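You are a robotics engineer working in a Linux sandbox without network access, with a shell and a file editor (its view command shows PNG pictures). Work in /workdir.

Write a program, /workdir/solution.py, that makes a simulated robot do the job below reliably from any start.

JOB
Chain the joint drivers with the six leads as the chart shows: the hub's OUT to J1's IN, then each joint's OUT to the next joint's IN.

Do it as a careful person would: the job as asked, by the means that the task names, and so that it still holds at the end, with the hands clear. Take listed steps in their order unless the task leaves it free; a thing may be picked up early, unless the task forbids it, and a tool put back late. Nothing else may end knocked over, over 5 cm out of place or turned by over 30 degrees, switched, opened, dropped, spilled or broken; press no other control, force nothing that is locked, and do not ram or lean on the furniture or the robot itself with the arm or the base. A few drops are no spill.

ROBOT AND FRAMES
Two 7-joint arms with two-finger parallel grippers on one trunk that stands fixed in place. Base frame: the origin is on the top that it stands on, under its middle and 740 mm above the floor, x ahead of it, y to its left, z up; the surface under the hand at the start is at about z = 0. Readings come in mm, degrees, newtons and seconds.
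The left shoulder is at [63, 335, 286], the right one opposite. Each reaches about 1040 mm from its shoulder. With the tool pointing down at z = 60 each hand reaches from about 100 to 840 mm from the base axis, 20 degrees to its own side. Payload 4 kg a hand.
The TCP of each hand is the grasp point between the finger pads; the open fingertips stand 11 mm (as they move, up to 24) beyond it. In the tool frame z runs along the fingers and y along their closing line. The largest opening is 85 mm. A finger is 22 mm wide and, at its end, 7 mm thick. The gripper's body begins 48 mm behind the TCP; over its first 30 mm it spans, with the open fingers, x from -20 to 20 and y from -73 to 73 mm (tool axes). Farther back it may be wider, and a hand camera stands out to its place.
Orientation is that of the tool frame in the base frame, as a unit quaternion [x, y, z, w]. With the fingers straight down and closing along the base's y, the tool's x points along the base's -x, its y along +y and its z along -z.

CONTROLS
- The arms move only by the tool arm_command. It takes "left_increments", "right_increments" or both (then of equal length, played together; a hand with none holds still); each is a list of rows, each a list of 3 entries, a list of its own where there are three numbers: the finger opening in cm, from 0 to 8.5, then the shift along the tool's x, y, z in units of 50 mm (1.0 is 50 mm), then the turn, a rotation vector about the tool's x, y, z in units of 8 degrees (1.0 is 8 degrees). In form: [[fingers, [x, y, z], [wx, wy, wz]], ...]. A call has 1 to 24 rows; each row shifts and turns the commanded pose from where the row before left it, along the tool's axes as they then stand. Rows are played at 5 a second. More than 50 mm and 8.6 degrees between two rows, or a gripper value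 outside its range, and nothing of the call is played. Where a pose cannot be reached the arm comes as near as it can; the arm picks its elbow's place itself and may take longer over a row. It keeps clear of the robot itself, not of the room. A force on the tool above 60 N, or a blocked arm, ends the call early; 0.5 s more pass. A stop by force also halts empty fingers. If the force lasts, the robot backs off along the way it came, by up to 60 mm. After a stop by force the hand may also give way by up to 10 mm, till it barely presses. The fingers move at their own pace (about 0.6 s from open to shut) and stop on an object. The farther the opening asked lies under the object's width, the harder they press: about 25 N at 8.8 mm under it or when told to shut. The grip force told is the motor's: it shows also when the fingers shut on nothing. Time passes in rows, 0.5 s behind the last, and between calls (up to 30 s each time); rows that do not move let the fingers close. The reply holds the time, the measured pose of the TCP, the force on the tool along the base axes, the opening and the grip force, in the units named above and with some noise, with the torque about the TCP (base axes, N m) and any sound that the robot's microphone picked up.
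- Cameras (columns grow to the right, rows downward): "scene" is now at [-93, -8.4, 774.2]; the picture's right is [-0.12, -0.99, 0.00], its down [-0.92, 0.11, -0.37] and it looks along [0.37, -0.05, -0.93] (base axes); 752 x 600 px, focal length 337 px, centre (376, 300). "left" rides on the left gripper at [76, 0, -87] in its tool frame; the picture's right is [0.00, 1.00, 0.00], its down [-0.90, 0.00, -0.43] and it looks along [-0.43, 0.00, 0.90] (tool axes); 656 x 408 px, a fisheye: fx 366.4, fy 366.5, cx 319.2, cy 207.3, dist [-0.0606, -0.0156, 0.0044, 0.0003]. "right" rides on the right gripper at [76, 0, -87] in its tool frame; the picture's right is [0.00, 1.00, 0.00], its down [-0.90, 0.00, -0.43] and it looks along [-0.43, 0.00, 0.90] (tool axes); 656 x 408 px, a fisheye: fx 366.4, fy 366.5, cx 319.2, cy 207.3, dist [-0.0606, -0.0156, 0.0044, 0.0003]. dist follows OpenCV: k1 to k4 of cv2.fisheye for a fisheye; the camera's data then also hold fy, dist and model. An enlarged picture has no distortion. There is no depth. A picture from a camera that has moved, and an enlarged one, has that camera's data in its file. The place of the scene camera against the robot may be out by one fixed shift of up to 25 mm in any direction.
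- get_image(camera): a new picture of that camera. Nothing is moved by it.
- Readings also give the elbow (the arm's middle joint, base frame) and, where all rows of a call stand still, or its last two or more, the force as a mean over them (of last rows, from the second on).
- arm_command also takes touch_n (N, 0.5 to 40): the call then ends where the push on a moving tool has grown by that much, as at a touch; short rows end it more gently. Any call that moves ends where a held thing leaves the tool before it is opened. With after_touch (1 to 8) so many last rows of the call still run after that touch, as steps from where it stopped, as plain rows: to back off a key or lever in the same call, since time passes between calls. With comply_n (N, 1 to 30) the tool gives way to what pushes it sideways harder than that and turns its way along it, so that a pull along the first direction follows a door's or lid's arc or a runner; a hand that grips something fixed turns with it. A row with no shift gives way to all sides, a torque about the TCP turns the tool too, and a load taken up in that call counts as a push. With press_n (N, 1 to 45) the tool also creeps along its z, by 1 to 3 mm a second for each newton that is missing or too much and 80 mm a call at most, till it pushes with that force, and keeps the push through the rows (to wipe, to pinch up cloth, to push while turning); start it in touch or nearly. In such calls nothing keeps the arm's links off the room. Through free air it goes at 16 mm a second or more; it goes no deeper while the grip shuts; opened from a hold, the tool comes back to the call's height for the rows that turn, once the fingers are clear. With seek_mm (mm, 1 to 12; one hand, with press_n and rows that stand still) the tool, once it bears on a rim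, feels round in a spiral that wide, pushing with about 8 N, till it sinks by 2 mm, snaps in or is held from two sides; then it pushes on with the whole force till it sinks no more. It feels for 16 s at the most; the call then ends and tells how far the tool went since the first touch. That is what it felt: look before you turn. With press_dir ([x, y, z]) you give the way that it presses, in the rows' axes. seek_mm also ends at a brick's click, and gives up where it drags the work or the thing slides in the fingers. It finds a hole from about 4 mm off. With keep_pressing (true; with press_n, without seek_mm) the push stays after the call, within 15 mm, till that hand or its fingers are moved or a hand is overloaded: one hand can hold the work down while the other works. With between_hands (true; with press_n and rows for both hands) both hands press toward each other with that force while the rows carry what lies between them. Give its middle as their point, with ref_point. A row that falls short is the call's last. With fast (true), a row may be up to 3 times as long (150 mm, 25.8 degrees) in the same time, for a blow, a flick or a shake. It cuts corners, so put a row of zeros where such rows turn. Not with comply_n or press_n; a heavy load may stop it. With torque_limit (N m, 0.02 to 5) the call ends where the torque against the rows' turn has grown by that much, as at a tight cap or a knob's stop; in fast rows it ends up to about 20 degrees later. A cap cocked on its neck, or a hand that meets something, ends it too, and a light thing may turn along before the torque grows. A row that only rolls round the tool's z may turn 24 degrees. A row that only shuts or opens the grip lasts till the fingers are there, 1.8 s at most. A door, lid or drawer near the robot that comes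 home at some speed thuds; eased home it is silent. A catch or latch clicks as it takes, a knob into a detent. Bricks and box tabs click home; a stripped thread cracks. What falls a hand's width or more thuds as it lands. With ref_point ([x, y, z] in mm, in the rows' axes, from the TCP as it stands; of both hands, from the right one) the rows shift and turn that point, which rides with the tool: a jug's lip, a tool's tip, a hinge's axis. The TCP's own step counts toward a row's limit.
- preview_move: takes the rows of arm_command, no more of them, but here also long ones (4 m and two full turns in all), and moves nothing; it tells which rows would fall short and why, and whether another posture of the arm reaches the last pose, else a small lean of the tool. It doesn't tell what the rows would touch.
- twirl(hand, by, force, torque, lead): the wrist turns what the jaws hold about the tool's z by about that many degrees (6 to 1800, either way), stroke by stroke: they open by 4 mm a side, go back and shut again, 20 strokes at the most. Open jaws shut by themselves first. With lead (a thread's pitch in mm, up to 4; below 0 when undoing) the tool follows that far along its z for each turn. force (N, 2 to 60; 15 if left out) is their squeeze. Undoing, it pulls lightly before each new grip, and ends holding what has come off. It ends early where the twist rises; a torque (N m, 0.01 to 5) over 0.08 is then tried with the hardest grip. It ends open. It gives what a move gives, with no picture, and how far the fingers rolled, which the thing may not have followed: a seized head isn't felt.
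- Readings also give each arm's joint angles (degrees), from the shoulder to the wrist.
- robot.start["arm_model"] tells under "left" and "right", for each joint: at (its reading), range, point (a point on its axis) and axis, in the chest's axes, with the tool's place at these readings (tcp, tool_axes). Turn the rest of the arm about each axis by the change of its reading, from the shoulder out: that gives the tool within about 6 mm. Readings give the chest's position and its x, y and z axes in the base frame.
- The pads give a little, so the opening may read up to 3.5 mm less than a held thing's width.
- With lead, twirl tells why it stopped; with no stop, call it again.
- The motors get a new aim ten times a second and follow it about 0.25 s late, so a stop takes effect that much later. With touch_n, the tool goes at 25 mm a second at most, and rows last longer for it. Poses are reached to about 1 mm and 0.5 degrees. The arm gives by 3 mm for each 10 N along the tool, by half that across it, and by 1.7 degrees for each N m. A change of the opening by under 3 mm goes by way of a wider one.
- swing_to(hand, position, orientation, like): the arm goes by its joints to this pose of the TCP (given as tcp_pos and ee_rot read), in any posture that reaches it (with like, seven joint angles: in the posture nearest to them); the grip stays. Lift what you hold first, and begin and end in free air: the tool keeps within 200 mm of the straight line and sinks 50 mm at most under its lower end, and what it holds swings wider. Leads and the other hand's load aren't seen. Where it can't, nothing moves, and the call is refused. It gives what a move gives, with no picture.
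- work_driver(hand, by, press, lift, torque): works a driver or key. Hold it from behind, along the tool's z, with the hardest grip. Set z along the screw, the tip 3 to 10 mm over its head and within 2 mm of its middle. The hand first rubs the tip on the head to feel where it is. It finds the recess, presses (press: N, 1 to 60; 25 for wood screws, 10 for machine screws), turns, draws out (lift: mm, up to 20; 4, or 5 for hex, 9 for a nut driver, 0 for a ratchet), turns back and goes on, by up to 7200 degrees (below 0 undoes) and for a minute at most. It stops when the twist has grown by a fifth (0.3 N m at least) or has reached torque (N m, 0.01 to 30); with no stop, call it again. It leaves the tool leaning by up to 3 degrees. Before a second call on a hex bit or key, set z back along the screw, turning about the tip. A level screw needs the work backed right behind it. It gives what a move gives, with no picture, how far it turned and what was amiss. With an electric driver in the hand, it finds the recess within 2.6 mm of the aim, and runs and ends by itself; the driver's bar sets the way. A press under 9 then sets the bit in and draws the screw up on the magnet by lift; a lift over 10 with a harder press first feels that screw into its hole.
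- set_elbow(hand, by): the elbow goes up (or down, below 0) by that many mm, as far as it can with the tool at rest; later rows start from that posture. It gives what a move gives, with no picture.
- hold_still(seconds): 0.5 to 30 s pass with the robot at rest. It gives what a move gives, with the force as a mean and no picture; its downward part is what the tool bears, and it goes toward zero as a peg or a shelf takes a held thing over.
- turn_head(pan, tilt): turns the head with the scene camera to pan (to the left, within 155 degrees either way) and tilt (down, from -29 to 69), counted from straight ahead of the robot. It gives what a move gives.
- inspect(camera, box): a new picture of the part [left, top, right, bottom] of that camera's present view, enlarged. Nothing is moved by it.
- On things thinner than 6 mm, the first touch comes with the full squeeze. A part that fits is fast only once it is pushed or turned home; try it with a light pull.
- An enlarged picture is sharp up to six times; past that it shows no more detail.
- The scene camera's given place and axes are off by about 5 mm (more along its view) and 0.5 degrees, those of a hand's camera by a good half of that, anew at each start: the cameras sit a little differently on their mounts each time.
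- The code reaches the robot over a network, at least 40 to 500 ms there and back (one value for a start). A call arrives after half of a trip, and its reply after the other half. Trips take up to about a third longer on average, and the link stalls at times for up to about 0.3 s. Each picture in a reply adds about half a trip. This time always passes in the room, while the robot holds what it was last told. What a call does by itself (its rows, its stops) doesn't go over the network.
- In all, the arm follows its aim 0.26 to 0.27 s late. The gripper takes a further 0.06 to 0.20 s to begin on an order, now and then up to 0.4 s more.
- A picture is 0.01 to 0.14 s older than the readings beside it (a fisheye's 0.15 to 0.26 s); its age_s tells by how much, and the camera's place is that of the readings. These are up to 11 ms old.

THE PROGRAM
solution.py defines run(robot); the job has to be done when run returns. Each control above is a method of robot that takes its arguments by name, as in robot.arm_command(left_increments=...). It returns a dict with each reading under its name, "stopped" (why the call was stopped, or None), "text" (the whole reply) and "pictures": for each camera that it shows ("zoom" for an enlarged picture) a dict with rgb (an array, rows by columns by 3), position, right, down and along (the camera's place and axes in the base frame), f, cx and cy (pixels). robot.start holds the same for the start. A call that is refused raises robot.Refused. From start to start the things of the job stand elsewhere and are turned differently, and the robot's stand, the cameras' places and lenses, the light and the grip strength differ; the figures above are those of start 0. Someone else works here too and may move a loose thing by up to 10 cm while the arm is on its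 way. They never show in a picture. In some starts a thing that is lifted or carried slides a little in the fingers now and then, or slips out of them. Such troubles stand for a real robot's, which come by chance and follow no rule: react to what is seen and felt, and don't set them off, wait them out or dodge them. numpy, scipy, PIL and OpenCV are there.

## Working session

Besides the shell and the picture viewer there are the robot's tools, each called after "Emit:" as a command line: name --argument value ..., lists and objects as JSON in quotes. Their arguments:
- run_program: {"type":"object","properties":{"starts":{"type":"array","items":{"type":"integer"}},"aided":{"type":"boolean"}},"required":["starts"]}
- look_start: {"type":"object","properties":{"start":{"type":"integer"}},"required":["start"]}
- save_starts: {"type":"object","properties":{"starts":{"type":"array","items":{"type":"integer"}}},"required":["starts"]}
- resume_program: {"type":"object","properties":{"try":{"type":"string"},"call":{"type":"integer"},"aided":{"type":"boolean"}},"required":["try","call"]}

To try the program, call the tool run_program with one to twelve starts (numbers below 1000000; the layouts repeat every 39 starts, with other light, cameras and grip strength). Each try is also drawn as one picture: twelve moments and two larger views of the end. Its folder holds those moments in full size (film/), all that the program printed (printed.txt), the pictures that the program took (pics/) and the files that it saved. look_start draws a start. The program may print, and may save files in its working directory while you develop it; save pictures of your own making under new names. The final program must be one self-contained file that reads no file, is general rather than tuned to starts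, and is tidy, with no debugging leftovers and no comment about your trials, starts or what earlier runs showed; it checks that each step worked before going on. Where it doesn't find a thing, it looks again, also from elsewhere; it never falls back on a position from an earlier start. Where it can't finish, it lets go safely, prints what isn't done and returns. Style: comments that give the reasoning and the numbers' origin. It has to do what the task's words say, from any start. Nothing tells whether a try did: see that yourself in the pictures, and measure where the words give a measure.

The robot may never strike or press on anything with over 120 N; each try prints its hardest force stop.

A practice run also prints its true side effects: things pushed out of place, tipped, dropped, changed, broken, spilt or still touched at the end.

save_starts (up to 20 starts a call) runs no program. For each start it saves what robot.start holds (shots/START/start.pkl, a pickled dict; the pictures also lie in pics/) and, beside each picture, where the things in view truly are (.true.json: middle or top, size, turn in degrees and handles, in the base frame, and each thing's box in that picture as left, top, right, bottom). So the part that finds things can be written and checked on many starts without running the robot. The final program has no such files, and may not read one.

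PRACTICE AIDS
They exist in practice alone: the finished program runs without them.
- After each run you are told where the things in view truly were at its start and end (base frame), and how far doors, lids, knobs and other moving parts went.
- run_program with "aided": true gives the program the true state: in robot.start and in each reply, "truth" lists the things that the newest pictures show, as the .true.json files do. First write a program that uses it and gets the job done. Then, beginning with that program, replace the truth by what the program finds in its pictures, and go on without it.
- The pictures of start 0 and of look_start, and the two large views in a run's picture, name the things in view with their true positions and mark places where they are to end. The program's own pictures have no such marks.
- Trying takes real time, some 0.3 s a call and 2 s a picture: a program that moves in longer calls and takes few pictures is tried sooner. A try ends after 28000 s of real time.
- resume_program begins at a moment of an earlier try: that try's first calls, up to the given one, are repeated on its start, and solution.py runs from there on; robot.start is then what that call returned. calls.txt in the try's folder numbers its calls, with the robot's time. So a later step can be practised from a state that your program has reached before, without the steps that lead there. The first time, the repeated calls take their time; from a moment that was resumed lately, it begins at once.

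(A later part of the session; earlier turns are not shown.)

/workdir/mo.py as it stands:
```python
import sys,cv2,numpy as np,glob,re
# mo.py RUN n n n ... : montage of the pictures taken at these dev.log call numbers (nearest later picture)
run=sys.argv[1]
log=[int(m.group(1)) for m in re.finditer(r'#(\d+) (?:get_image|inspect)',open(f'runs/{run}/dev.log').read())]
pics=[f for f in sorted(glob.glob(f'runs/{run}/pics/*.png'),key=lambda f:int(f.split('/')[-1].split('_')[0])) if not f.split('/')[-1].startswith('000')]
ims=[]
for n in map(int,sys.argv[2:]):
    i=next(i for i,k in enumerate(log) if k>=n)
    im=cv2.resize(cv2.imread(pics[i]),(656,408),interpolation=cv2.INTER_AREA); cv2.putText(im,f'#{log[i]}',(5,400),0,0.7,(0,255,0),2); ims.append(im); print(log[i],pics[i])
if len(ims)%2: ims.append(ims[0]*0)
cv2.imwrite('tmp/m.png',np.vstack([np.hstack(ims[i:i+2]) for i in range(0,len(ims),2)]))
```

View /workdir/tmp/m1.png

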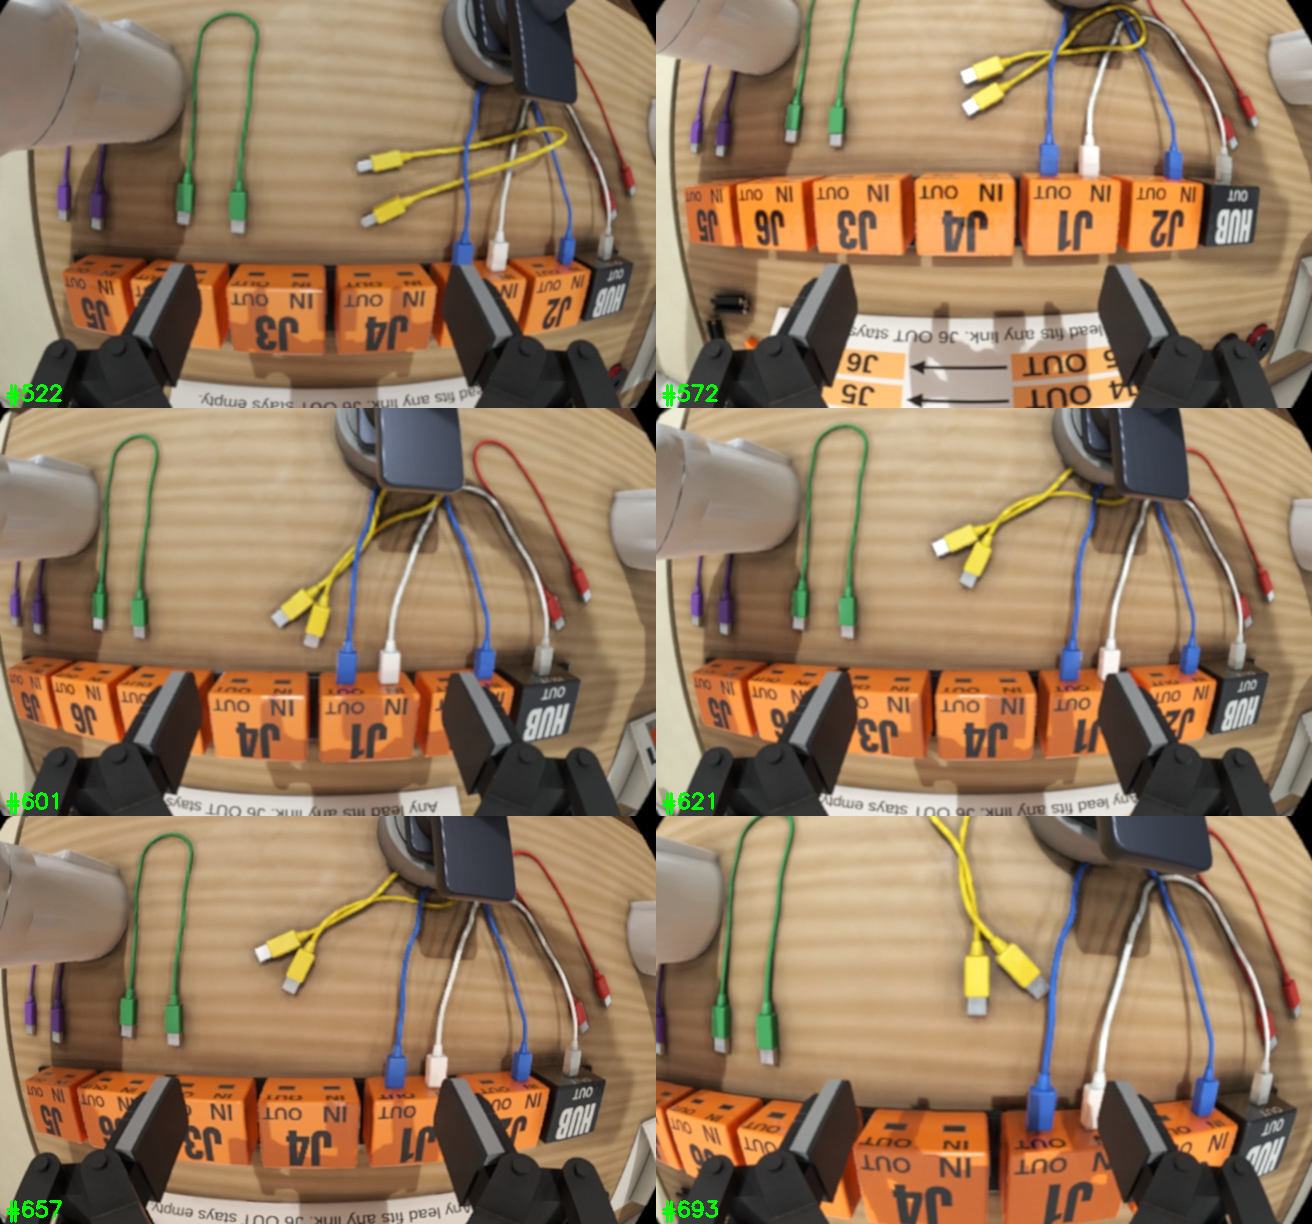

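View /workdir/tmp/m.png

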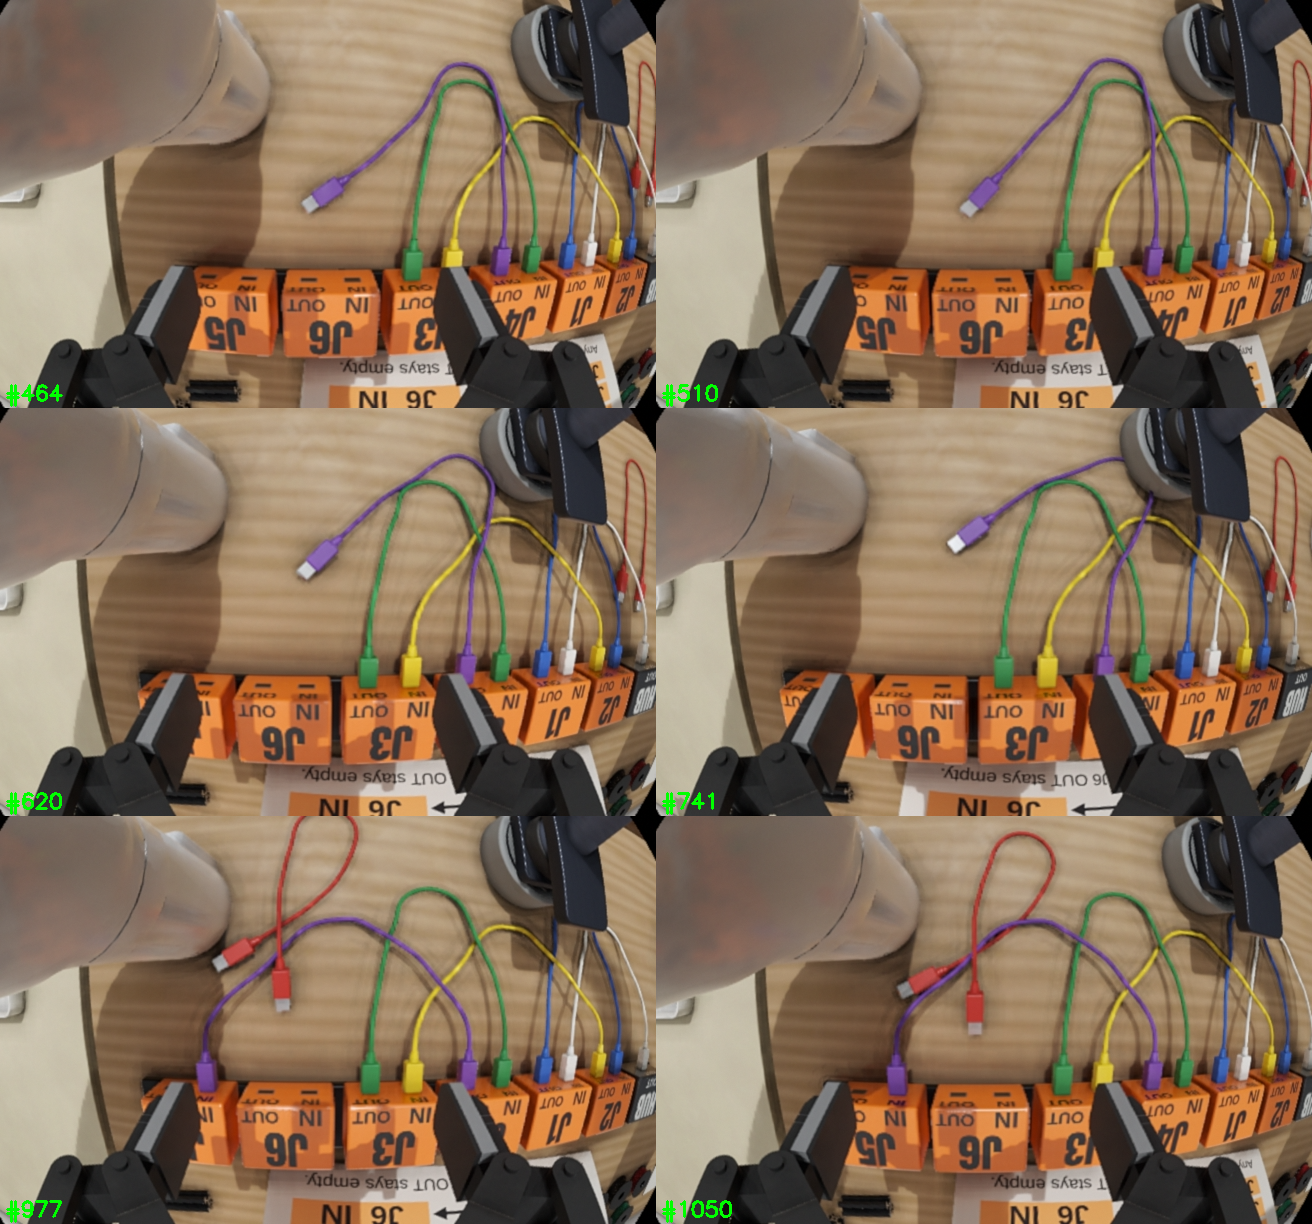

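```bash
cd /workdir && sed -n 661,760p runs/027_start113/dev.log | grep -v "arm_c\|get_image" | cut -c1-260; cat tmp/t_push.py; python3 tmp/t_push.py
```

```text
> plug_in [[J4 OUT] [J5 IN]] 
> locate purple 
   #460 preview l every row is in reach
< locate [[pur(152.2,-244.4,7,h-54.0,s0.97)] _]
> plan [[C:pur(152.2,-244.4,7,h-54.0,s0.97) [J5 IN] 0.0]] 
   #465 preview l left hand would fall short: row 1, 2, 3, 4, 5, 6, 7, 8 (row 1: the arm would meet the other arm; short by 47.0 mm and 46.0 degrees; another posture of the arm reaches the last pose)
   #466 preview l left hand would fall short: row 4, 5, 6, 7, 8, 9, 10 (row 4: the arm would meet the robot's body; short by 3.0 mm and 0.0 degrees; another posture of the arm reaches the last pose)
   #467 preview l left hand would fall short: row 1, 2, 3, 4, 5, 6 (row 1: the arm would meet the robot's body; short by 48.0 mm and 19.0 degrees; another posture of the arm reaches the last pose)
   #468 preview l left hand would fall short: row 3, 4, 5, 6, 7, 8, 9 (row 3: the arm would meet the robot's body; short by 9.0 mm and 0.0 degrees; another posture of the arm reaches the last pose)
   #469 preview l left hand would fall short: row 1, 2, 3, 4, 5, 6, 7, 8 (row 1: the arm would meet the other arm; short by 50.0 mm and 49.0 degrees; another posture of the arm reaches the last pose)
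   #470 preview l left hand would fall short: row 4, 5, 6, 7, 8, 9, 10 (row 4: the arm would meet the robot's body; short by 8.0 mm and 0.0 degrees; another posture of the arm reaches the last pose)
   #471 preview l left hand would fall short: row 1, 2, 3, 4, 5, 6, 7, 8 (row 1: the arm would meet the other arm; short by 51.0 mm and 50.0 degrees; another posture of the arm reaches the last pose)
   #472 preview l left hand would fall short: row 4, 5, 6, 7, 8, 9, 10 (row 4: the arm would meet the robot's body; short by 8.0 mm and 0.0 degrees; another posture of the arm reaches the last pose)
   #473 preview l left hand would fall short: row 1, 2, 3 (row 1: the arm would meet the robot's body; short by 50.0 mm and 21.0 degrees; no clear posture reaches the last pose from here; it does with the tool turned b
   #474 preview l left hand would fall short: row 3, 4 (row 3: the arm would meet the robot's body; short by 4.0 mm and 0.0 degrees; no clear posture reaches the last pose from here; it does with the tool turned by [-9
   #475 preview l left hand would fall short: row 1, 2, 3 (row 1: the arm would meet the robot's body; short by 49.0 mm and 20.0 degrees; no clear posture reaches the last pose from here; it does with the tool turned b
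   #476 preview l left hand would fall short: row 3, 4, 5 (row 3: the arm would meet the robot's body; short by 9.0 mm and 0.0 degrees; no clear posture reaches the last pose from here; it does with the tool turned by 
   #477 preview l every row is in reach
< plan [M(9.0 left pur(152.2,-244.4,7,h-54.0,s0.97) ('J5', 'IN') G(14, -10, False, True) False) []]
> look_closely pur(152.2,-244.4,7,h-54.0,s0.97) 
   #478 preview l every row is in reach
< look_closely C:pur(152.1,-244.9,7,h-54.8,s0.90)
> plan [[C:pur(152.1,-244.9,7,h-54.8,s0.90) [J5 IN] 0.0]] 
   #482 preview l left hand would fall short: row 3, 4, 5, 6, 7, 8 (row 3: the arm would meet the robot's body; short by 13.0 mm and 1.0 degrees; another posture of the arm reaches the last pose)
   #483 preview l left hand would fall short: row 5, 6, 7, 8, 9, 10 (row 5: the arm would meet the robot's body; short by 26.0 mm and 0.0 degrees; another posture of the arm reaches the last pose)
   #484 preview l left hand would fall short: row 1, 2, 3, 4, 5, 6, 7 (row 1: the arm would meet the robot's body; short by 9.0 mm and 7.0 degrees; another posture of the arm reaches the last pose)
   #485 preview l left hand would fall short: row 3, 4, 5, 6, 7, 8, 9 (row 3: the arm would meet the robot's body; short by 9.0 mm and 0.0 degrees; another posture of the arm reaches the last pose)
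   #486 preview l left hand would fall short: row 2, 3, 4, 5, 6, 7, 8 (row 2: the arm would meet the other arm; short by 27.0 mm and 54.0 degrees; another posture of the arm reaches the last pose)
   #487 preview l left hand would fall short: row 4, 5, 6, 7, 8, 9, 10 (row 4: the arm would meet the robot's body; short by 7.0 mm and 0.0 degrees; another posture of the arm reaches the last pose)
   #488 preview l left hand would fall short: row 1, 2, 3, 4, 5, 6 (row 1: the arm would meet the other arm; short by 8.0 mm and 15.0 degrees; another posture of the arm reaches the last pose)
   #489 preview l left hand would fall short: row 4, 5, 6, 7, 8, 9, 10 (row 4: the arm would meet the robot's body; short by 7.0 mm and 0.0 degrees; another posture of the arm reaches the last pose)
   #490 preview l left hand would fall short: row 1, 2, 3 (row 1: the arm would meet the robot's body; short by 6.0 mm and 5.0 degrees; no clear posture reaches the last pose from here; it does with the tool turned by 
   #491 preview l left hand would fall short: row 4 (row 4: the arm would meet the robot's body; short by 30.0 mm and 0.0 degrees; no clear posture reaches the last pose from here; it does with the tool turned by [-9.0
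   #492 preview l left hand would fall short: row 1, 2, 3 (row 1: the arm would meet the robot's body; short by 9.0 mm and 7.0 degrees; no clear posture reaches the last pose from here; it does with the tool turned by 
   #493 preview l left hand would fall short: row 3, 4, 5 (row 3: the arm would meet the robot's body; short by 9.0 mm and 0.0 degrees; no clear posture reaches the last pose from here; it does with the tool turned by 
   #494 preview l every row is in reach
< plan [M(9.0 left pur(152.1,-244.9,7,h-54.8,s0.90) ('J5', 'IN') G(14, -10, False, True) False) []]
> pick M(9.0 left pur(152.1,-244.9,7,h-54.8,s0.90) ('J5', 'IN') G(14, -10, False, True) False) [] 
< pick M(9.0 left pur(152.1,-244.9,7,h-54.8,s0.90) ('J5', 'IN') G(14, -10, False, True) False)
> put_down M(9.0 left pur(152.1,-244.9,7,h-54.8,s0.90) ('J5', 'IN') G(14, -10, False, True) False) C:pur(152.2,-244.4,7,h-54.0,s0.97) -(212.8,-78.3,40,h-0.0,s1.00) 
   #502 preview l every row is in reach
< put_down None
< plug_in None
> plug_in [[J4 OUT] [J5 IN]] 
> locate purple 
   #508 preview l every row is in reach
< locate [[pur(154.1,-238.3,7,h-43.0,s0.97)] _]
> plan [[C:pur(154.1,-238.3,7,h-43.0,s0.97) [J5 IN] 0.0]] 
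   #511 preview l left hand would fall short: row 5, 6, 7 (row 5: the arm would meet the robot's body; short by 76.0 mm and 39.0 degrees; another posture of the arm reaches the last pose)
   #512 preview l left hand would fall short: row 7, 8, 9 (row 7: the arm would meet the robot's body; short by 75.0 mm and 39.0 degrees; another posture of the arm reaches the last pose)
   #513 preview l left hand would fall short: row 5 (row 5: the arm would meet the robot's body; short by 76.0 mm and 39.0 degrees; another posture of the arm reaches the last pose)
   #514 preview l left hand would fall short: row 7, 8 (row 7: the arm would meet the robot's body; short by 75.0 mm and 40.0 degrees; another posture of the arm reaches the last pose)
   #515 preview l left hand would fall short: row 1, 2, 3, 4, 5, 6, 7, 8 (row 1: the arm would meet the other arm; short by 46.0 mm and 49.0 degrees; another posture of the arm reaches the last pose)
   #516 preview l left hand would fall short: row 7, 8, 9, 10 (row 7: the arm would meet the robot's body; short by 54.0 mm and 0.0 degrees; another posture of the arm reaches the last pose)
   #517 preview l left hand would fall short: row 1, 2, 3, 4, 5, 6, 7, 8 (row 1: the arm would meet the other arm; short by 47.0 mm and 51.0 degrees; another posture of the arm reaches the last pose)
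   #518 preview l left hand would fall short: row 7, 8, 9, 10 (row 7: the arm would meet the robot's body; short by 54.0 mm and 0.0 degrees; another posture of the arm reaches the last pose)
   #519 preview l left hand would fall short: row 1, 2, 3, 4, 5, 6, 7, 8 (row 1: the arm would meet the other arm; short by 42.0 mm and 45.0 degrees; another posture of the arm reaches the last pose)
   #520 preview l left hand would fall short: row 7, 8, 9, 10 (row 7: the arm would meet the robot's body; short by 54.0 mm and 0.0 degrees; another posture of the arm reaches the last pose)
   #521 preview l every row is in reach
< plan [M(10.7 left pur(154.1,-238.3,7,h-43.0,s0.97) ('J5', 'IN') G(24, 0, False, True) False) []]
> look_closely pur(154.1,-238.3,7,h-43.0,s0.97) 
   #522 preview l every row is in reach
< look_closely C:pur(154.4,-238.5,7,h-42.2,s0.92)
> plan [[C:pur(154.4,-238.5,7,h-42.2,s0.92) [J5 IN] 0.0]] 
   #527 preview l left hand would fall short: row 2, 3, 4, 5, 6, 7 (row 2: the arm would meet the robot's body; short by 29.0 mm and 1.0 degrees; another posture of the arm reaches the last pose)
   #528 preview l left hand would fall short: row 4, 6, 7, 8, 9 (row 4: the arm would meet the robot's body; short by 20.0 mm and 0.0 degrees; another posture of the arm reaches the last pose)
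   #529 preview l left hand would fall short: row 2, 3, 4, 5 (row 2: the arm would meet the robot's body; short by 20.0 mm and 0.0 degrees; another posture of the arm reaches the last pose)
   #530 preview l left hand would fall short: row 4, 5, 6, 7, 8 (row 4: the arm would meet the robot's body; short by 5.0 mm and 0.0 degrees; another posture of the arm reaches the last pose)
   #531 preview l left hand would fall short: row 2, 3, 5, 6, 7, 8 (row 2: the arm would meet the robot's body; short by 3.0 mm and 6.0 degrees; another posture of the arm reaches the last pose)
   #532 preview l left hand would fall short: row 5, 7, 8, 9, 10 (row 5: the arm would meet the robot's body; short by 24.0 mm and 0.0 degrees; another posture of the arm reaches the last pose)
   #533 preview l left hand would fall short: row 2, 3, 4, 5, 6, 7, 8 (row 2: the arm would meet the other arm; short by 30.0 mm and 69.0 degrees; another posture of the arm reaches the last pose)
   #534 preview l left hand would fall short: row 5, 7, 8, 9, 10 (row 5: the arm would meet the robot's body; short by 24.0 mm and 0.0 degrees; another posture of the arm reaches the last pose)
import sys; sys.path.insert(0,'/workdir/tmp')
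from rp import *
for fx,my in ((267,-60),(267,-10),(267,-110),(217,-60),(217,-10),(217,-110)):
    job=Job(R); job.row=Row((fx,my),0,"HUB J2 J1 J4 J3 J6 J5".split())
    out=[]
    for s in [('HUB','OUT'),('J2','IN'),('J3','OUT'),('J6','IN'),('J5','IN'),('J5','OUT')]:
        out.append(s[0]+s[1][0]+' '+' '.join(a.hand[0]+':'+','.join(f'{g.back}/{g.pitch}{"R"*g.reverse}' for b,g in [x for x in job.pushing_grips(s) if x[0] is a][:2]) for a in job.arms))
    print(fx,my,*out,sep=' | ')
print([a.wrist_length for a in job.arms],[a.shoulder for a in job.arms])
267 | -60 | HUBO r:14/0,17/0 l:17/10,24/10 | J2I r:14/0,17/0 l:14/0,17/0 | J3O r:14/0,17/0 l:14/0,17/0 | J6I r:17/10,24/10 l:14/0,17/0 | J5I r:24/15,24/22 l:14/0,17/0 | J5O r:24/15,24/22 l:14/0,17/0
267 | -10 | HUBO r:14/0,17/0 l:17/10,24/10 | J2I r:14/0,17/0 l:17/10,24/10 | J3O r:14/0,17/0 l:14/0,17/0 | J6I r:14/0,17/0 l:14/0,17/0 | J5I r:17/10,24/15 l:14/0,17/0 | J5O r:24/15,24/22 l:14/0,17/0
267 | -110 | HUBO r:14/0,17/0 l:14/0,17/0 | J2I r:14/0,17/0 l:14/0,17/0 | J3O r:17/10,24/10 l:14/0,17/0 | J6I r:17/10,24/15 l:14/0,17/0 | J5I r:24/15,24/22 l:14/0,17/0 | J5O r:24/15,24/22 l:
217 | -60 | HUBO r:14/0,17/0 l:24/15,24/22 | J2I r:14/0,17/0 l:14/0,17/0 | J3O r:17/10,24/10 l:14/0,17/0 | J6I r:24/22,24/22R l:14/0,17/0 | J5I r: l:14/0R,24/15 | J5O r: l:14/0R,17/0R
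217 | -10 | HUBO r:14/0,17/0 l:24/22,24/22R | J2I r:14/0,17/0 l:24/15,24/22 | J3O r:14/0,17/0 l:14/0,17/0 | J6I r:17/10,24/10 l:14/0,17/0 | J5I r:24/22,24/22R l:14/0,17/0 | J5O r:24/22,24/22R l:17/10,14/0R
217 | -110 | HUBO r:14/0,17/0 l:17/10,24/10 | J2I r:14/0,17/0 l:14/0,17/0 | J3O r:24/22,24/22R l:14/0,17/0 | J6I r:24/22,24/22R l:17/10,24/10 | J5I r: l:14/0R,24/15 | J5O r:24/22,24/22R l:
[np.float64(309.5002584813137), np.float64(309.50008077543373)] [array([  63.7, -333.7,  285.8]), array([ 62.4, 334.8, 285.8])]
```

```bash
cd /workdir && sed -n 726,800p runs/027_start99/dev.log | cut -c1-200 | grep -v "preview\|get_image"
```

```text
> plug_in [[J2 OUT] [J3 IN]] 
> locate yellow 
   #521 t808 arm_c l  [ 161.9 -161.7  216.1] F [-0.7 -0.4 -0.6] w 85.3 q [ 62  35 -13  78  -7  72 109]  
< locate [[yel(130.0,-117.6,7,h-75.5,s0.87) yel(175.2,-114.4,7,h-64.5,s0.85)] _]
> plan [[C:yel(175.2,-114.4,7,h-64.5,s0.85) [J3 IN] 14.6] [C:yel(130.0,-117.6,7,h-75.5,s0.87) [J2 OUT] 4.8]] 
< plan [M(6.3 left yel(130.0,-117.6,7,h-75.5,s0.87) ('J2', 'OUT') G(17, 10, False, True) True) []]
> look_closely yel(130.0,-117.6,7,h-75.5,s0.87) 
   #525 t812 arm_c l  [174.  -92.6 138.7] F [ 1.   0.9 -0.7] w 85.3 q [ 55  33 -15  98  -7  56 116]  
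   #526 t813 arm_c l  [174.  -92.5 138.6] F [ 0.2 -0.7  0.3] w 85.3 q [ 55  33 -15  98  -7  56 116]  
   #527 t814 arm_c l  [175.  -93.7 135.7] F [ 0.3  0.2 -0.2] w 85.3 q [ 56  34 -13  98  -8  55 117]  
< look_closely C:yel(129.9,-118.6,7,h-76.2,s0.90)
> plan [[C:yel(129.9,-118.6,7,h-76.2,s0.90) [J2 OUT] 0.0]] 
< plan [M(1.5 left yel(129.9,-118.6,7,h-76.2,s0.90) ('J2', 'OUT') G(17, 10, False, True) True) []]
> pick M(1.5 left yel(129.9,-118.6,7,h-76.2,s0.90) ('J2', 'OUT') G(17, 10, False, True) True) [] 
   #530 t819 arm_c l  [ 129.  -118.1   85.7] F [ 0.3  0.2 -0.2] w 31.6 q [ 65  44 -26  91  19  60 159]  
   #531 t820 arm_c l  [ 129.1 -118.    85.8] F [-0.2 -0.2  0.1] w 31.6 q [ 65  44 -26  91  19  60 159]  
   #532 t821 arm_c l  [ 129.7 -115.8   88. ] F [-0.1 -0.5  0. ] w 31.6 q [ 64  44 -26  91  19  60 159]  
   #533 t824 arm_c l {'touch_n': 6} [ 126.5 -105.5   27.1] F [-0.4 -0.2  0.6] w 31.6 q [ 66  49 -23  96  21  51 158]  
   #534 t826 arm_c l  [ 126.5 -105.5   27.2] F [-0.2  0.2  0. ] w 12.7 q [ 66  49 -23  96  21  51 158]  
< pick M(1.5 left yel(129.9,-118.6,7,h-76.2,s0.90) ('J2', 'OUT') G(17, 10, False, True) True)
> put_down M(1.5 left yel(129.9,-118.6,7,h-76.2,s0.90) ('J2', 'OUT') G(17, 10, False, True) True) C:yel(130.0,-117.6,7,h-75.5,s0.87) yel(175.2,-114.4,7,h-64.5,s0.85) {'roll': -45}
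< put_down None
   #535 t829 arm_c l  [ 126.5 -105.5   27.2] F [-0.7  0.5  0.1] w 21.6 q [ 66  49 -23  96  21  51 158]  
   #536 t833 arm_c l {'touch_n': 5} [ 129.7 -116.7   86.8] F [ 0.3  1.3 -0.4] w 21.6 q [ 64  44 -26  91  19  60 159]  
< plug_in None
> plug_in [[J2 OUT] [J3 IN]] 
> locate yellow 
   #537 t834 arm_c l  [ 129.3 -114.6  108.4] F [-0.5  0.5 -0.1] w 21.6 q [ 64  42 -27  91  18  62 160]  
   #538 t835 arm_c l  [ 129.2 -114.6  108.1] F [ 0.2  0.1 -0.2] w 21.6 q [ 64  42 -27  90  18  62 160]  
   #539 t836 arm_c l  [ 128.8 -115.5  110.5] F [0.3 0.  0.3] w 21.6 q [ 64  42 -27  90  18  63 159]  
   #541 t839 arm_c l  [ 163.7 -116.   217.9] F [ 0.6 -0.8  0. ] w 85.1 q [ 58  29 -14  88  -8  69 112]  
   #542 t840 arm_c l  [ 163.6 -115.9  218. ] F [ 0.3 -1.1 -0.4] w 85.1 q [ 58  29 -14  88  -8  69 112]  
   #543 t841 arm_c l  [ 162.4 -116.5  215.9] F [0.2 0.  0.4] w 85.1 q [ 59  29 -14  88  -8  68 112]  
< locate [[yel(129.2,-118.9,7,h-75.5,s0.87) yel(175.1,-114.5,7,h-64.5,s0.85)] _]
> plan [[C:yel(175.1,-114.5,7,h-64.5,s0.85) [J3 IN] 15.3] [C:yel(129.2,-118.9,7,h-75.5,s0.87) [J2 OUT] 4.7]] 
< plan [M(13.7 left yel(129.2,-118.9,7,h-75.5,s0.87) ('J2', 'OUT') G(14, 0, True, True) True) []]
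> look_closely yel(129.2,-118.9,7,h-75.5,s0.87) 
   #547 t845 arm_c l  [173.6 -96.  136.3] F [-0.2  0.6  0.4] w 85.1 q [ 57  34 -13  97  -8  56 116]  
< look_closely C:yel(128.8,-119.0,7,h-77.0,s0.90)
> plan [[C:yel(128.8,-119.0,7,h-77.0,s0.90) [J2 OUT] 0.0]] 
< plan [M(9.0 left yel(128.8,-119.0,7,h-77.0,s0.90) ('J2', 'OUT') G(14, 0, True, True) True) []]
> pick M(9.0 left yel(128.8,-119.0,7,h-77.0,s0.90) ('J2', 'OUT') G(14, 0, True, True) True) [] 
   #550 t852 arm_c l  [ 124.7 -105.1   87.8] F [-0.5 -0.2 -0.8] w 31.6 q [ 97  35  23 106 -19  43  13]  
   #551 t855 arm_c l {'touch_n': 6} [ 125.3 -105.4   27.4] F [-0.8  0.8 -0.4] w 31.6 q [ 94  42  18 108 -22  34  16]  
   #552 t856 arm_c l  [ 125.3 -105.5   27.5] F [-1.   0.3  0.9] w 13.2 q [ 94  42  18 108 -22  34  16]  
< pick M(9.0 left yel(128.8,-119.0,7,h-77.0,s0.90) ('J2', 'OUT') G(14, 0, True, True) True)
> put_down M(9.0 left yel(128.8,-119.0,7,h-77.0,s0.90) ('J2', 'OUT') G(14, 0, True, True) True) C:yel(129.2,-118.9,7,h-75.5,s0.87) yel(175.1,-114.5,7,h-64.5,s0.85) {'roll': 45}
   #554 t866 arm_c l {'touch_n': 7} [106.2 -96.2  88.5] F [0.5 0.4 0.1] w 12.8 q [ 99  52 -17  93  49  78 -66]  
   #555 t866 arm_c l {'touch_n': 7} [106.6 -96.1  88.5] F [0.1 0.1 0. ] w 12.8 q [ 98  51 -17  93  49  78 -66]  
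   #556 t867 arm_c l  [106.6 -96.1  88.5] F [-0.1 -1.1 -0.1] w 12.8 q [ 98  51 -17  93  49  78 -66]  
   #557 t868 arm_c l {'touch_n': 7} [107.  -94.1  87. ] F [-0.2 -0.7 -0.1] w 12.8 q [ 98  51 -17  93  49  78 -66]  
   #558 t872 arm_c l {'touch_n': 5} [107.5 -93.   32.9] F [-0.5  0.   0.1] w 12.8 q [ 99  57 -16  94  51  73 -70]  
< put_down None
   #559 t873 arm_c l  [107.5 -93.   32.9] F [ 0.4  0.2 -0.5] w 22.0 q [ 99  57 -16  94  51  73 -71]  
   #560 t876 arm_c l {'touch_n': 5} [  67.1 -103.9   73.9] F [-0.4  0.1  0. ] w 22.0 q [ 98  56 -26  88  52  85 -71]  
   #561 t877 arm_c l  [  66.9 -104.    73.8] F [-0.1  0.4  0.3] w 22.0 q [ 98  56 -26  88  52  85 -71]  
   #562 t878 arm_c l {'touch_n': 5} [  65.5 -104.8   76.1] F [ 0.5  0.1 -0.1] w 22.0 q [ 98  56 -26  88  52  85 -71]  
< plug_in None
> plug_in [[J2 OUT] [J3 IN]] 
> locate yellow 
   #563 t879 arm_c l  [  63.4 -106.5  111.9] F [ 0.5 -0.1  0.3] w 22.0 q [ 98  53 -26  87  50  88 -68]  
   #564 t880 arm_c l  [  63.5 -106.4  111.6] F [ 0.2 -0.9  1. ] w 22.0 q [ 98  53 -26  87  50  88 -68]  
```

```bash
cd /workdir && sed -n 1240,1335p runs/027_start48/dev.log | cut -c1-170 | grep -v "preview\|get_image" | sed 's/ q \[[^]]*\]//' ; python3 mo.py 027_start48 810 820 850 890
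```

```text
   #816 t1360 arm_c l {'touch_n': 6} [ 128.2 -191.9   43.5] F [-0.9 -0.5  0.2] w 31.9  
   #817 t1361 arm_c l  [ 128.3 -191.8   43.4] F [-1.2  0.4 -0.5] w 9.6  
   #818 t1363 arm_c l  [ 128.3 -191.8   43.4] F [-0.3 -0.1 -0.1] w 32.4  
   #819 t1364 arm_c l {'touch_n': 6} [ 128.4 -191.5   28.6] F [ 0.1 -0.2  0. ] w 32.4  
   #820 t1366 arm_c l  [ 128.4 -191.5   28.8] F [-0.3 -0.3 -0.1] w 14.8  
< pick M(1.5 left red(138.8,-184.9,7,h31.0,s0.86) ('J5', 'OUT') G(17, 10, False, True) True)
   #821 t1369 arm_c l  [ 187.7 -285.5   93.4] F [-0.9  0.1 -0.3] w 14.8  
   #822 t1371 arm_c l {'touch_n': 7} [ 186.6 -287.2   62.1] F [-0.2 -0.7 -0.3] w 14.8  
> insert G(17, 10, False, True) [J5 OUT] 
   #823 t1372 arm_c l  [ 186.7 -287.2   62.3] F [ 0.3  0.7 -0.3] w 14.8  
   #824 t1376 arm_c l {'press_n': 22} [ 199.7 -286.5   64.4] F [-21.7   8.2   8.6] w 15.0  
   #825 t1377 arm_c l {'press_n': 1.5} [ 199.  -286.5   63.4] F [-1.6  3.7  2.8] w 15.0  
> ease_in [J5 OUT] 
   #828 t1380 arm_c l {'press_n': 24} [ 201.8 -286.4   62. ] F [-22.9   6.5   3.8] w 15.0  
   #829 t1382 arm_c l {'press_n': 1.5} [ 201.  -286.6   61.5] F [-1.7  2.8 -0.3] w 15.0  
   #831 t1385 arm_c l {'press_n': 24} [ 203.4 -286.3   60.6] F [-22.3   5.3   1.9] w 15.0  
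   #832 t1387 arm_c l {'press_n': 1.5} [ 203.  -286.4   60.1] F [-2.6  1.1 -1.4] w 15.0  
   #833 t1389 arm_c l {'press_n': 38} [ 205.1 -286.6   60.1] F [-38.2  10.8   3.2] w 15.0  
   #834 t1391 arm_c l {'press_n': 1.5} [ 205.  -286.5   59.5] F [-3.   1.7 -1.8] w 14.8  
< ease_in False
   #835 t1392 arm_c l  [ 185.2 -287.7   64.8] F [-2.9  0.2 -0.1] w 14.8  
   #836 t1393 arm_c l  [ 187.6 -286.    63.9] F [-0.3 -0.6  0.6] w 14.8  
   #837 t1394 arm_c l  [ 187.6 -286.3   61.2] F [ 0.  -0.4 -0.2] w 14.8  
< insert False
> put_down M(1.5 left red(199.8,-286.2,40,h-0.1,s1.00) ('J5', 'OUT') G(17, 10, False, True) True) C:red(139.7,-186.5,7,h32.5,s0.89) red(83.0,-137.6,7,h26.0,s0.87) 
   #839 t1398 arm_c l  [ 170.  -185.8   94.5] F [0.3 0.5 0.1] w 14.8  
   #840 t1401 arm_c l {'touch_n': 5} [ 170.4 -186.9   28. ] F [ 0.2  0.3 -0.6] w 14.8  
   #841 t1402 arm_c l  [ 170.5 -187.1   28.4] F [ 0.  -0.7  1. ] w 14.8  
   #842 t1403 arm_c l {'touch_n': 5} [ 168.7 -186.1   29.5] F [ 0.3 -0.2  0.2] w 14.8  
< put_down None
   #843 t1405 arm_c l  [ 168.6 -186.1   29.5] F [-0.4  0.3  0.5] w 21.9  
   #844 t1408 arm_c l {'touch_n': 5} [ 178.8 -186.    88.5] F [-0.6 -1.6  0.3] w 21.9  
< plug_in None
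> plug_in [[J5 OUT] [J6 IN]] 
> locate red 
   #845 t1409 arm_c l  [ 179.5 -185.2  109.9] F [ 0.1 -0.6  0. ] w 21.9  
   #847 t1411 arm_c l  [ 163.2 -185.7  219.1] F [ 0.1  0.1 -0.8] w 85.1  
   #848 t1412 arm_c l  [ 163.1 -185.5  218.5] F [-0.7  0.8 -0.5] w 85.1  
   #849 t1413 arm_c l  [ 162.9 -186.4  216.2] F [ 0.  -0.5 -0.2] w 85.1  
< locate [[red(79.9,-125.3,7,h55.5,s0.84) red(165.4,-172.2,7,h43.0,s0.77)] _]
> plan [[C:red(165.4,-172.2,7,h43.0,s0.77) [J5 OUT] 0.0] [C:red(79.9,-125.3,7,h55.5,s0.84) [J6 IN] 46.9]] 
< plan [M(1.5 left red(165.4,-172.2,7,h43.0,s0.77) ('J5', 'OUT') G(17, 10, False, True) True) []]
> look_closely red(165.4,-172.2,7,h43.0,s0.77) 
   #853 t1417 arm_c l  [ 198.9 -188.5  133.3] F [ 0.4 -0.1  0.3] w 85.1  
   #854 t1417 arm_c l  [ 198.8 -188.5  133.5] F [ 0.   0.3 -0.7] w 85.1  
   #855 t1418 arm_c l  [ 197.4 -189.7  136.3] F [0.2 0.4 0.1] w 85.1  
< look_closely C:red(165.4,-172.3,7,h41.5,s0.84)
> plan [[C:red(165.4,-172.3,7,h41.5,s0.84) [J5 OUT] 0.0]] 
< plan [M(1.5 left red(165.4,-172.3,7,h41.5,s0.84) ('J5', 'OUT') G(17, 10, False, True) True) []]
> pick M(1.5 left red(165.4,-172.3,7,h41.5,s0.84) ('J5', 'OUT') G(17, 10, False, True) True) [] 
   #858 t1422 arm_c l  [ 163.7 -174.4   88.3] F [0.2 0.5 0. ] w 31.8  
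   #859 t1425 arm_c l {'touch_n': 6} [ 154.9 -181.5   44.1] F [ 0.1  0.7 -0.7] w 31.8  
   #860 t1426 arm_c l  [ 154.9 -181.6   44.1] F [-0.3  0.9  0.8] w 9.5 stopped in row 2 (left hand): the held thing left the tool; the com
   #861 t1428 arm_c l  [ 154.9 -181.6   44.2] F [ 0.  -0.9  0.4] w 31.4  
   #862 t1430 arm_c l {'touch_n': 6} [ 155.8 -179.9   28.3] F [-0.4  0.   0.1] w 31.4  
   #863 t1432 arm_c l  [ 155.9 -181.1   28.6] F [-0.1  0.1  0.3] w 14.8  
< pick M(1.5 left red(165.4,-172.3,7,h41.5,s0.84) ('J5', 'OUT') G(17, 10, False, True) True)
   #864 t1435 arm_c l  [ 187.3 -286.8   91.6] F [ 0.   0.  -0.3] w 15.0  
   #865 t1436 arm_c l  [ 187.4 -286.6   91.9] F [0.  0.4 0.4] w 15.0  
   #866 t1438 arm_c l {'touch_n': 7} [ 187.2 -285.7   61. ] F [ 0.6  0.5 -0.4] w 15.0  
> insert G(17, 10, False, True) [J5 OUT] 
   #867 t1439 arm_c l  [ 187.2 -285.9   61.4] F [0.9 0.5 0.3] w 15.0  
   #868 t1442 arm_c l {'press_n': 22} [ 200.7 -286.6   64.3] F [-22.5   6.2   8.1] w 15.0  
   #869 t1444 arm_c l {'press_n': 1.5} [ 200.  -286.3   62.9] F [-3.3  2.2  3.8] w 15.0  
> ease_in [J5 OUT] 
   #872 t1446 arm_c l {'press_n': 24} [ 202.6 -286.1   62.2] F [-23.1   5.4   4.3] w 15.0  
   #873 t1448 arm_c l {'press_n': 1.5} [ 201.8 -286.4   61.6] F [-3.   0.2 -0.2] w 15.0  
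   #874 t1451 arm_c l {'press_n': 38} [ 205.1 -285.9   60.3] F [-36.4   8.4   4.3] w 14.7  
   #875 t1452 arm_c l {'press_n': 1.5} [ 204.6 -286.2   59.6] F [-3.  -0.4 -2.8] w 14.7  
< ease_in False
   #876 t1454 arm_c l  [ 188.7 -286.6   63.5] F [ 0.1 -0.5 -0.3] w 14.7  
   #877 t1455 arm_c l  [ 188.4 -286.4   63.5] F [ 0.  -0.1 -0.3] w 14.7  
   #878 t1456 arm_c l  [ 186.8 -286.1   61.4] F [ 0.6 -0.6 -0.7] w 14.7  
< insert False
> put_down M(1.5 left red(199.8,-286.2,40,h-0.1,s1.00) ('J5', 'OUT') G(17, 10, False, True) True) C:red(165.4,-172.2,7,h43.0,s0.77) red(79.9,-125.3,7,h55.5,s0.84) 
   #880 t1460 arm_c l  [ 148.2 -170.2   93. ] F [ 0.3 -0.3 -0.7] w 14.7  
   #881 t1463 arm_c l {'touch_n': 5} [ 148.7 -168.7   28.5] F [ 0.3 -0.1  0.8] w 14.7  
< put_down None
   #882 t1465 arm_c l  [ 148.7 -168.7   28.6] F [-0.3 -0.6  0.4] w 21.9  
   #883 t1468 arm_c l {'touch_n': 5} [ 159.5 -169.3   87.6] F [ 0.4 -0.4  0.2] w 21.9  
< plug_in None
> plug_in [[J5 OUT] [J6 IN]] 
> locate red 
813 runs/027_start48/pics/874_left.png
850 runs/027_start48/pics/912_left.png
850 runs/027_start48/pics/912_left.png
890 runs/027_start48/pics/953_left.png
```

View /workdir/tmp/m.png

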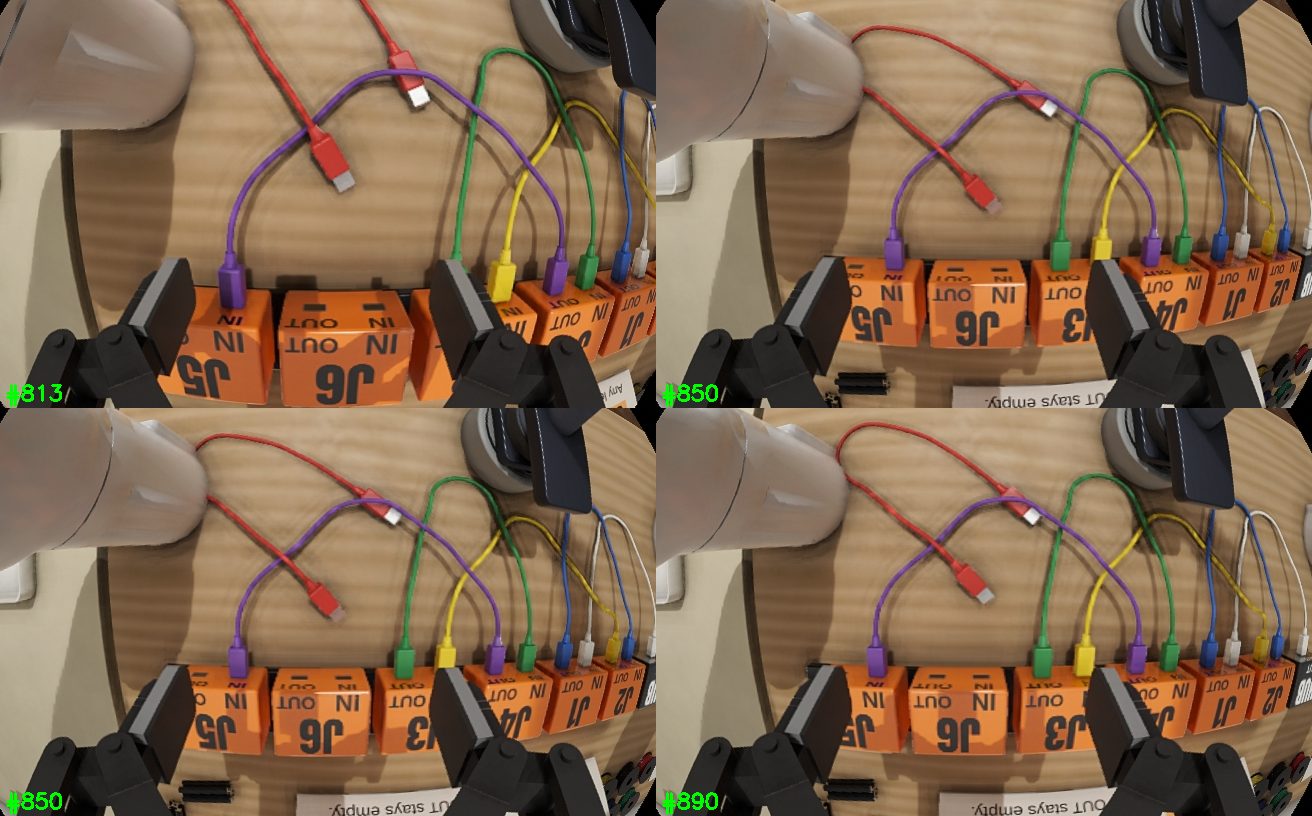

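```bash
cd /workdir && cat tmp/x_over.py; ls tmp/x_*; cat ed.py
```

```text
_finish = Job.finish; _forced = set()
def finish(self, move, snapped):
    _finish(self, move, snapped)
    if snapped and self.row.middle[0] > 250:
        link = next(l for l in LINKS if move.socket in l)
        if LINKS.index(link) in (2, 5) and link not in _forced:
            _forced.add(link); self.effort = 999.0
Job.finish = finish
tmp/x_dangle.py
tmp/x_drag.py
tmp/x_jam.py
tmp/x_over.py
tmp/x_prev.py
tmp/x_seek.py
tmp/x_spread.py
A='src/p3_arm.py'; J='src/p4_job.py'; S='src/p2_see.py'; H='src/p1_head.py'; D='src/dev.py'
def sub(path, old, new):
    s=open(path).read()
    assert s.count(old)==1, (path, s.count(old), old[:60])
    open(path,'w').write(s.replace(old,new))
def method(path, name, new):
    """replace a whole method/function by name"""
    import re
    s=open(path).read()
    m=re.search(r'^( *)def '+name+r'\(.*?(?=^\s*\n(?:\1| {0,4})(?:def |class |@|# -)|\Z)', s, re.S|re.M)
    assert m, name
    open(path,'w').write(s[:m.start()]+new.strip('\n')+'\n'+s[m.end():])
```

```bash
cd /workdir && cat tmp/x_jam.py; grep -h -A14 "^> ease_in" runs/02[5-7]_start*/dev.log | grep -c "^> ease_in"; grep -h "^< ease_in" runs/02[5-7]_start*/dev.log | sort | uniq -c
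```

```text
def run(robot):
    r = _Robot(robot)
    job = Job(r)
    for arm in job.arms[::-1]: arm.park()
    job.find_things()
    link = LINKS[0]; job.leads[link] = 'white'
    job.let_go = lambda: None
    job.check = lambda s: None
    job.plug_in(link)
    move = job.tried[-1]; arm, grip, socket = move.arm, move.grip, move.socket
    home, before = job.row.seated(socket), job.before(socket)
    ahead = turn("z", job.row.yaw)[:, 0]
    def out(): return round(float((grip.pose(home).point - arm.point) @ ahead), 1)
    def rel(pose, plug, x, deg):   # turn about a point x along the plug
        return pivoted(pose, drawn_out(plug, 12 - x), "y", deg)
    def wiggle(degs, n=22, **o):
        tip = on_plug(home, [0, 0, 0]); ref = ((tip - arm.point) @ arm.axes).tolist()
        axis = turn("z", job.row.yaw)[:, 1] @ arm.axes
        rows = arm.still(3); a = 0
        for d in degs:
            k = int(abs(d - a) / 2)
            rows += [[arm.opening / 10, [0, 0, 0], (axis * (d - a) / k / 8).tolist()]] * k; a = d
        way = (ahead @ arm.axes).tolist()
        arm.play(rows[:24], press_n=n, press_dir=way, ref_point=ref, **o)
        arm.play(arm.still(6), press_n=1.5, press_dir=way)
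        arm.aim = arm.point, arm.axes
    def hard(): arm.press(ahead, 40, 2.0)
    def comply(): arm.press(ahead, 22, 4.0, comply_n=1)
    def light():
        arm.fingers(12.0); arm.press(ahead, 22, 2.0); arm.fingers(0.0); arm.press(ahead, 22, 2.0)
    def regrip():
        arm.fingers(20.0); arm.go(drawn_out_pose()); arm.fingers(0.0); arm.press(ahead, 22, 2.0)
    def drawn_out_pose(): return grip.pose(drawn_out(home, out()))
    def behind():
        arm.fingers(20.0); o = out()
        arm.go(shifted(grip._replace(back=38).pose(drawn_out(home, o)), [0, 0, -3]), step=5)
        arm.fingers(10.0); arm.press(ahead, 22, 2.0)
        print('   behind at', round(out() - 38 + grip.back + 3, 1))
        arm.go(shifted(arm.pose, -2 * ahead)); arm.fingers(20.0); arm.go(grip.pose(home), step=5); arm.fingers(0.0)
    S = dict(hard=hard, comply=comply, plus=lambda: wiggle([10, 0]), minus=lambda: wiggle([-10, 0]), light=light, regrip=regrip, behind=behind)
    sign = 1 if robot.start['left_tcp_pos'][0] > 543 and robot.start['left_tcp_pos'][0] < 544 else -1
    print('grip', grip, 'sign', sign)
    for name, f in S.items():
        tilt = 12 * sign
        arm.fingers(22.0); arm.go(rel(grip.pose(drawn_out(home, 6)), drawn_out(home, 6), -grip.back, -tilt), step=4); arm.fingers(0.0)
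        held = arm.pose
        arm.go(shifted(held, -17 * ahead), step=4)
        arm.go(pivoted(arm.pose, before, "y", tilt), step=4)
        job.heard('snap'); p0 = arm.point
        arm.press(ahead, 22, 2.4)
        d1 = (arm.point - p0) @ ahead; s1 = job.heard('snap')
        try: f()
        except r.Refused as e: print('refused', e)
        s2 = job.heard('snap')
        print(name, 'first', round(17 - d1, 1), s1, 'then', round(17 - (arm.point - p0) @ ahead, 1), s2)
        if not (s1 or s2):
            arm.go(shifted(held, -17 * ahead), step=4); arm.press(ahead, 22, 2.4)
            if not job.heard('snap'):
                print('  reseat', job.insert(grip, socket))
21
      8 < ease_in False
     13 < ease_in True
```

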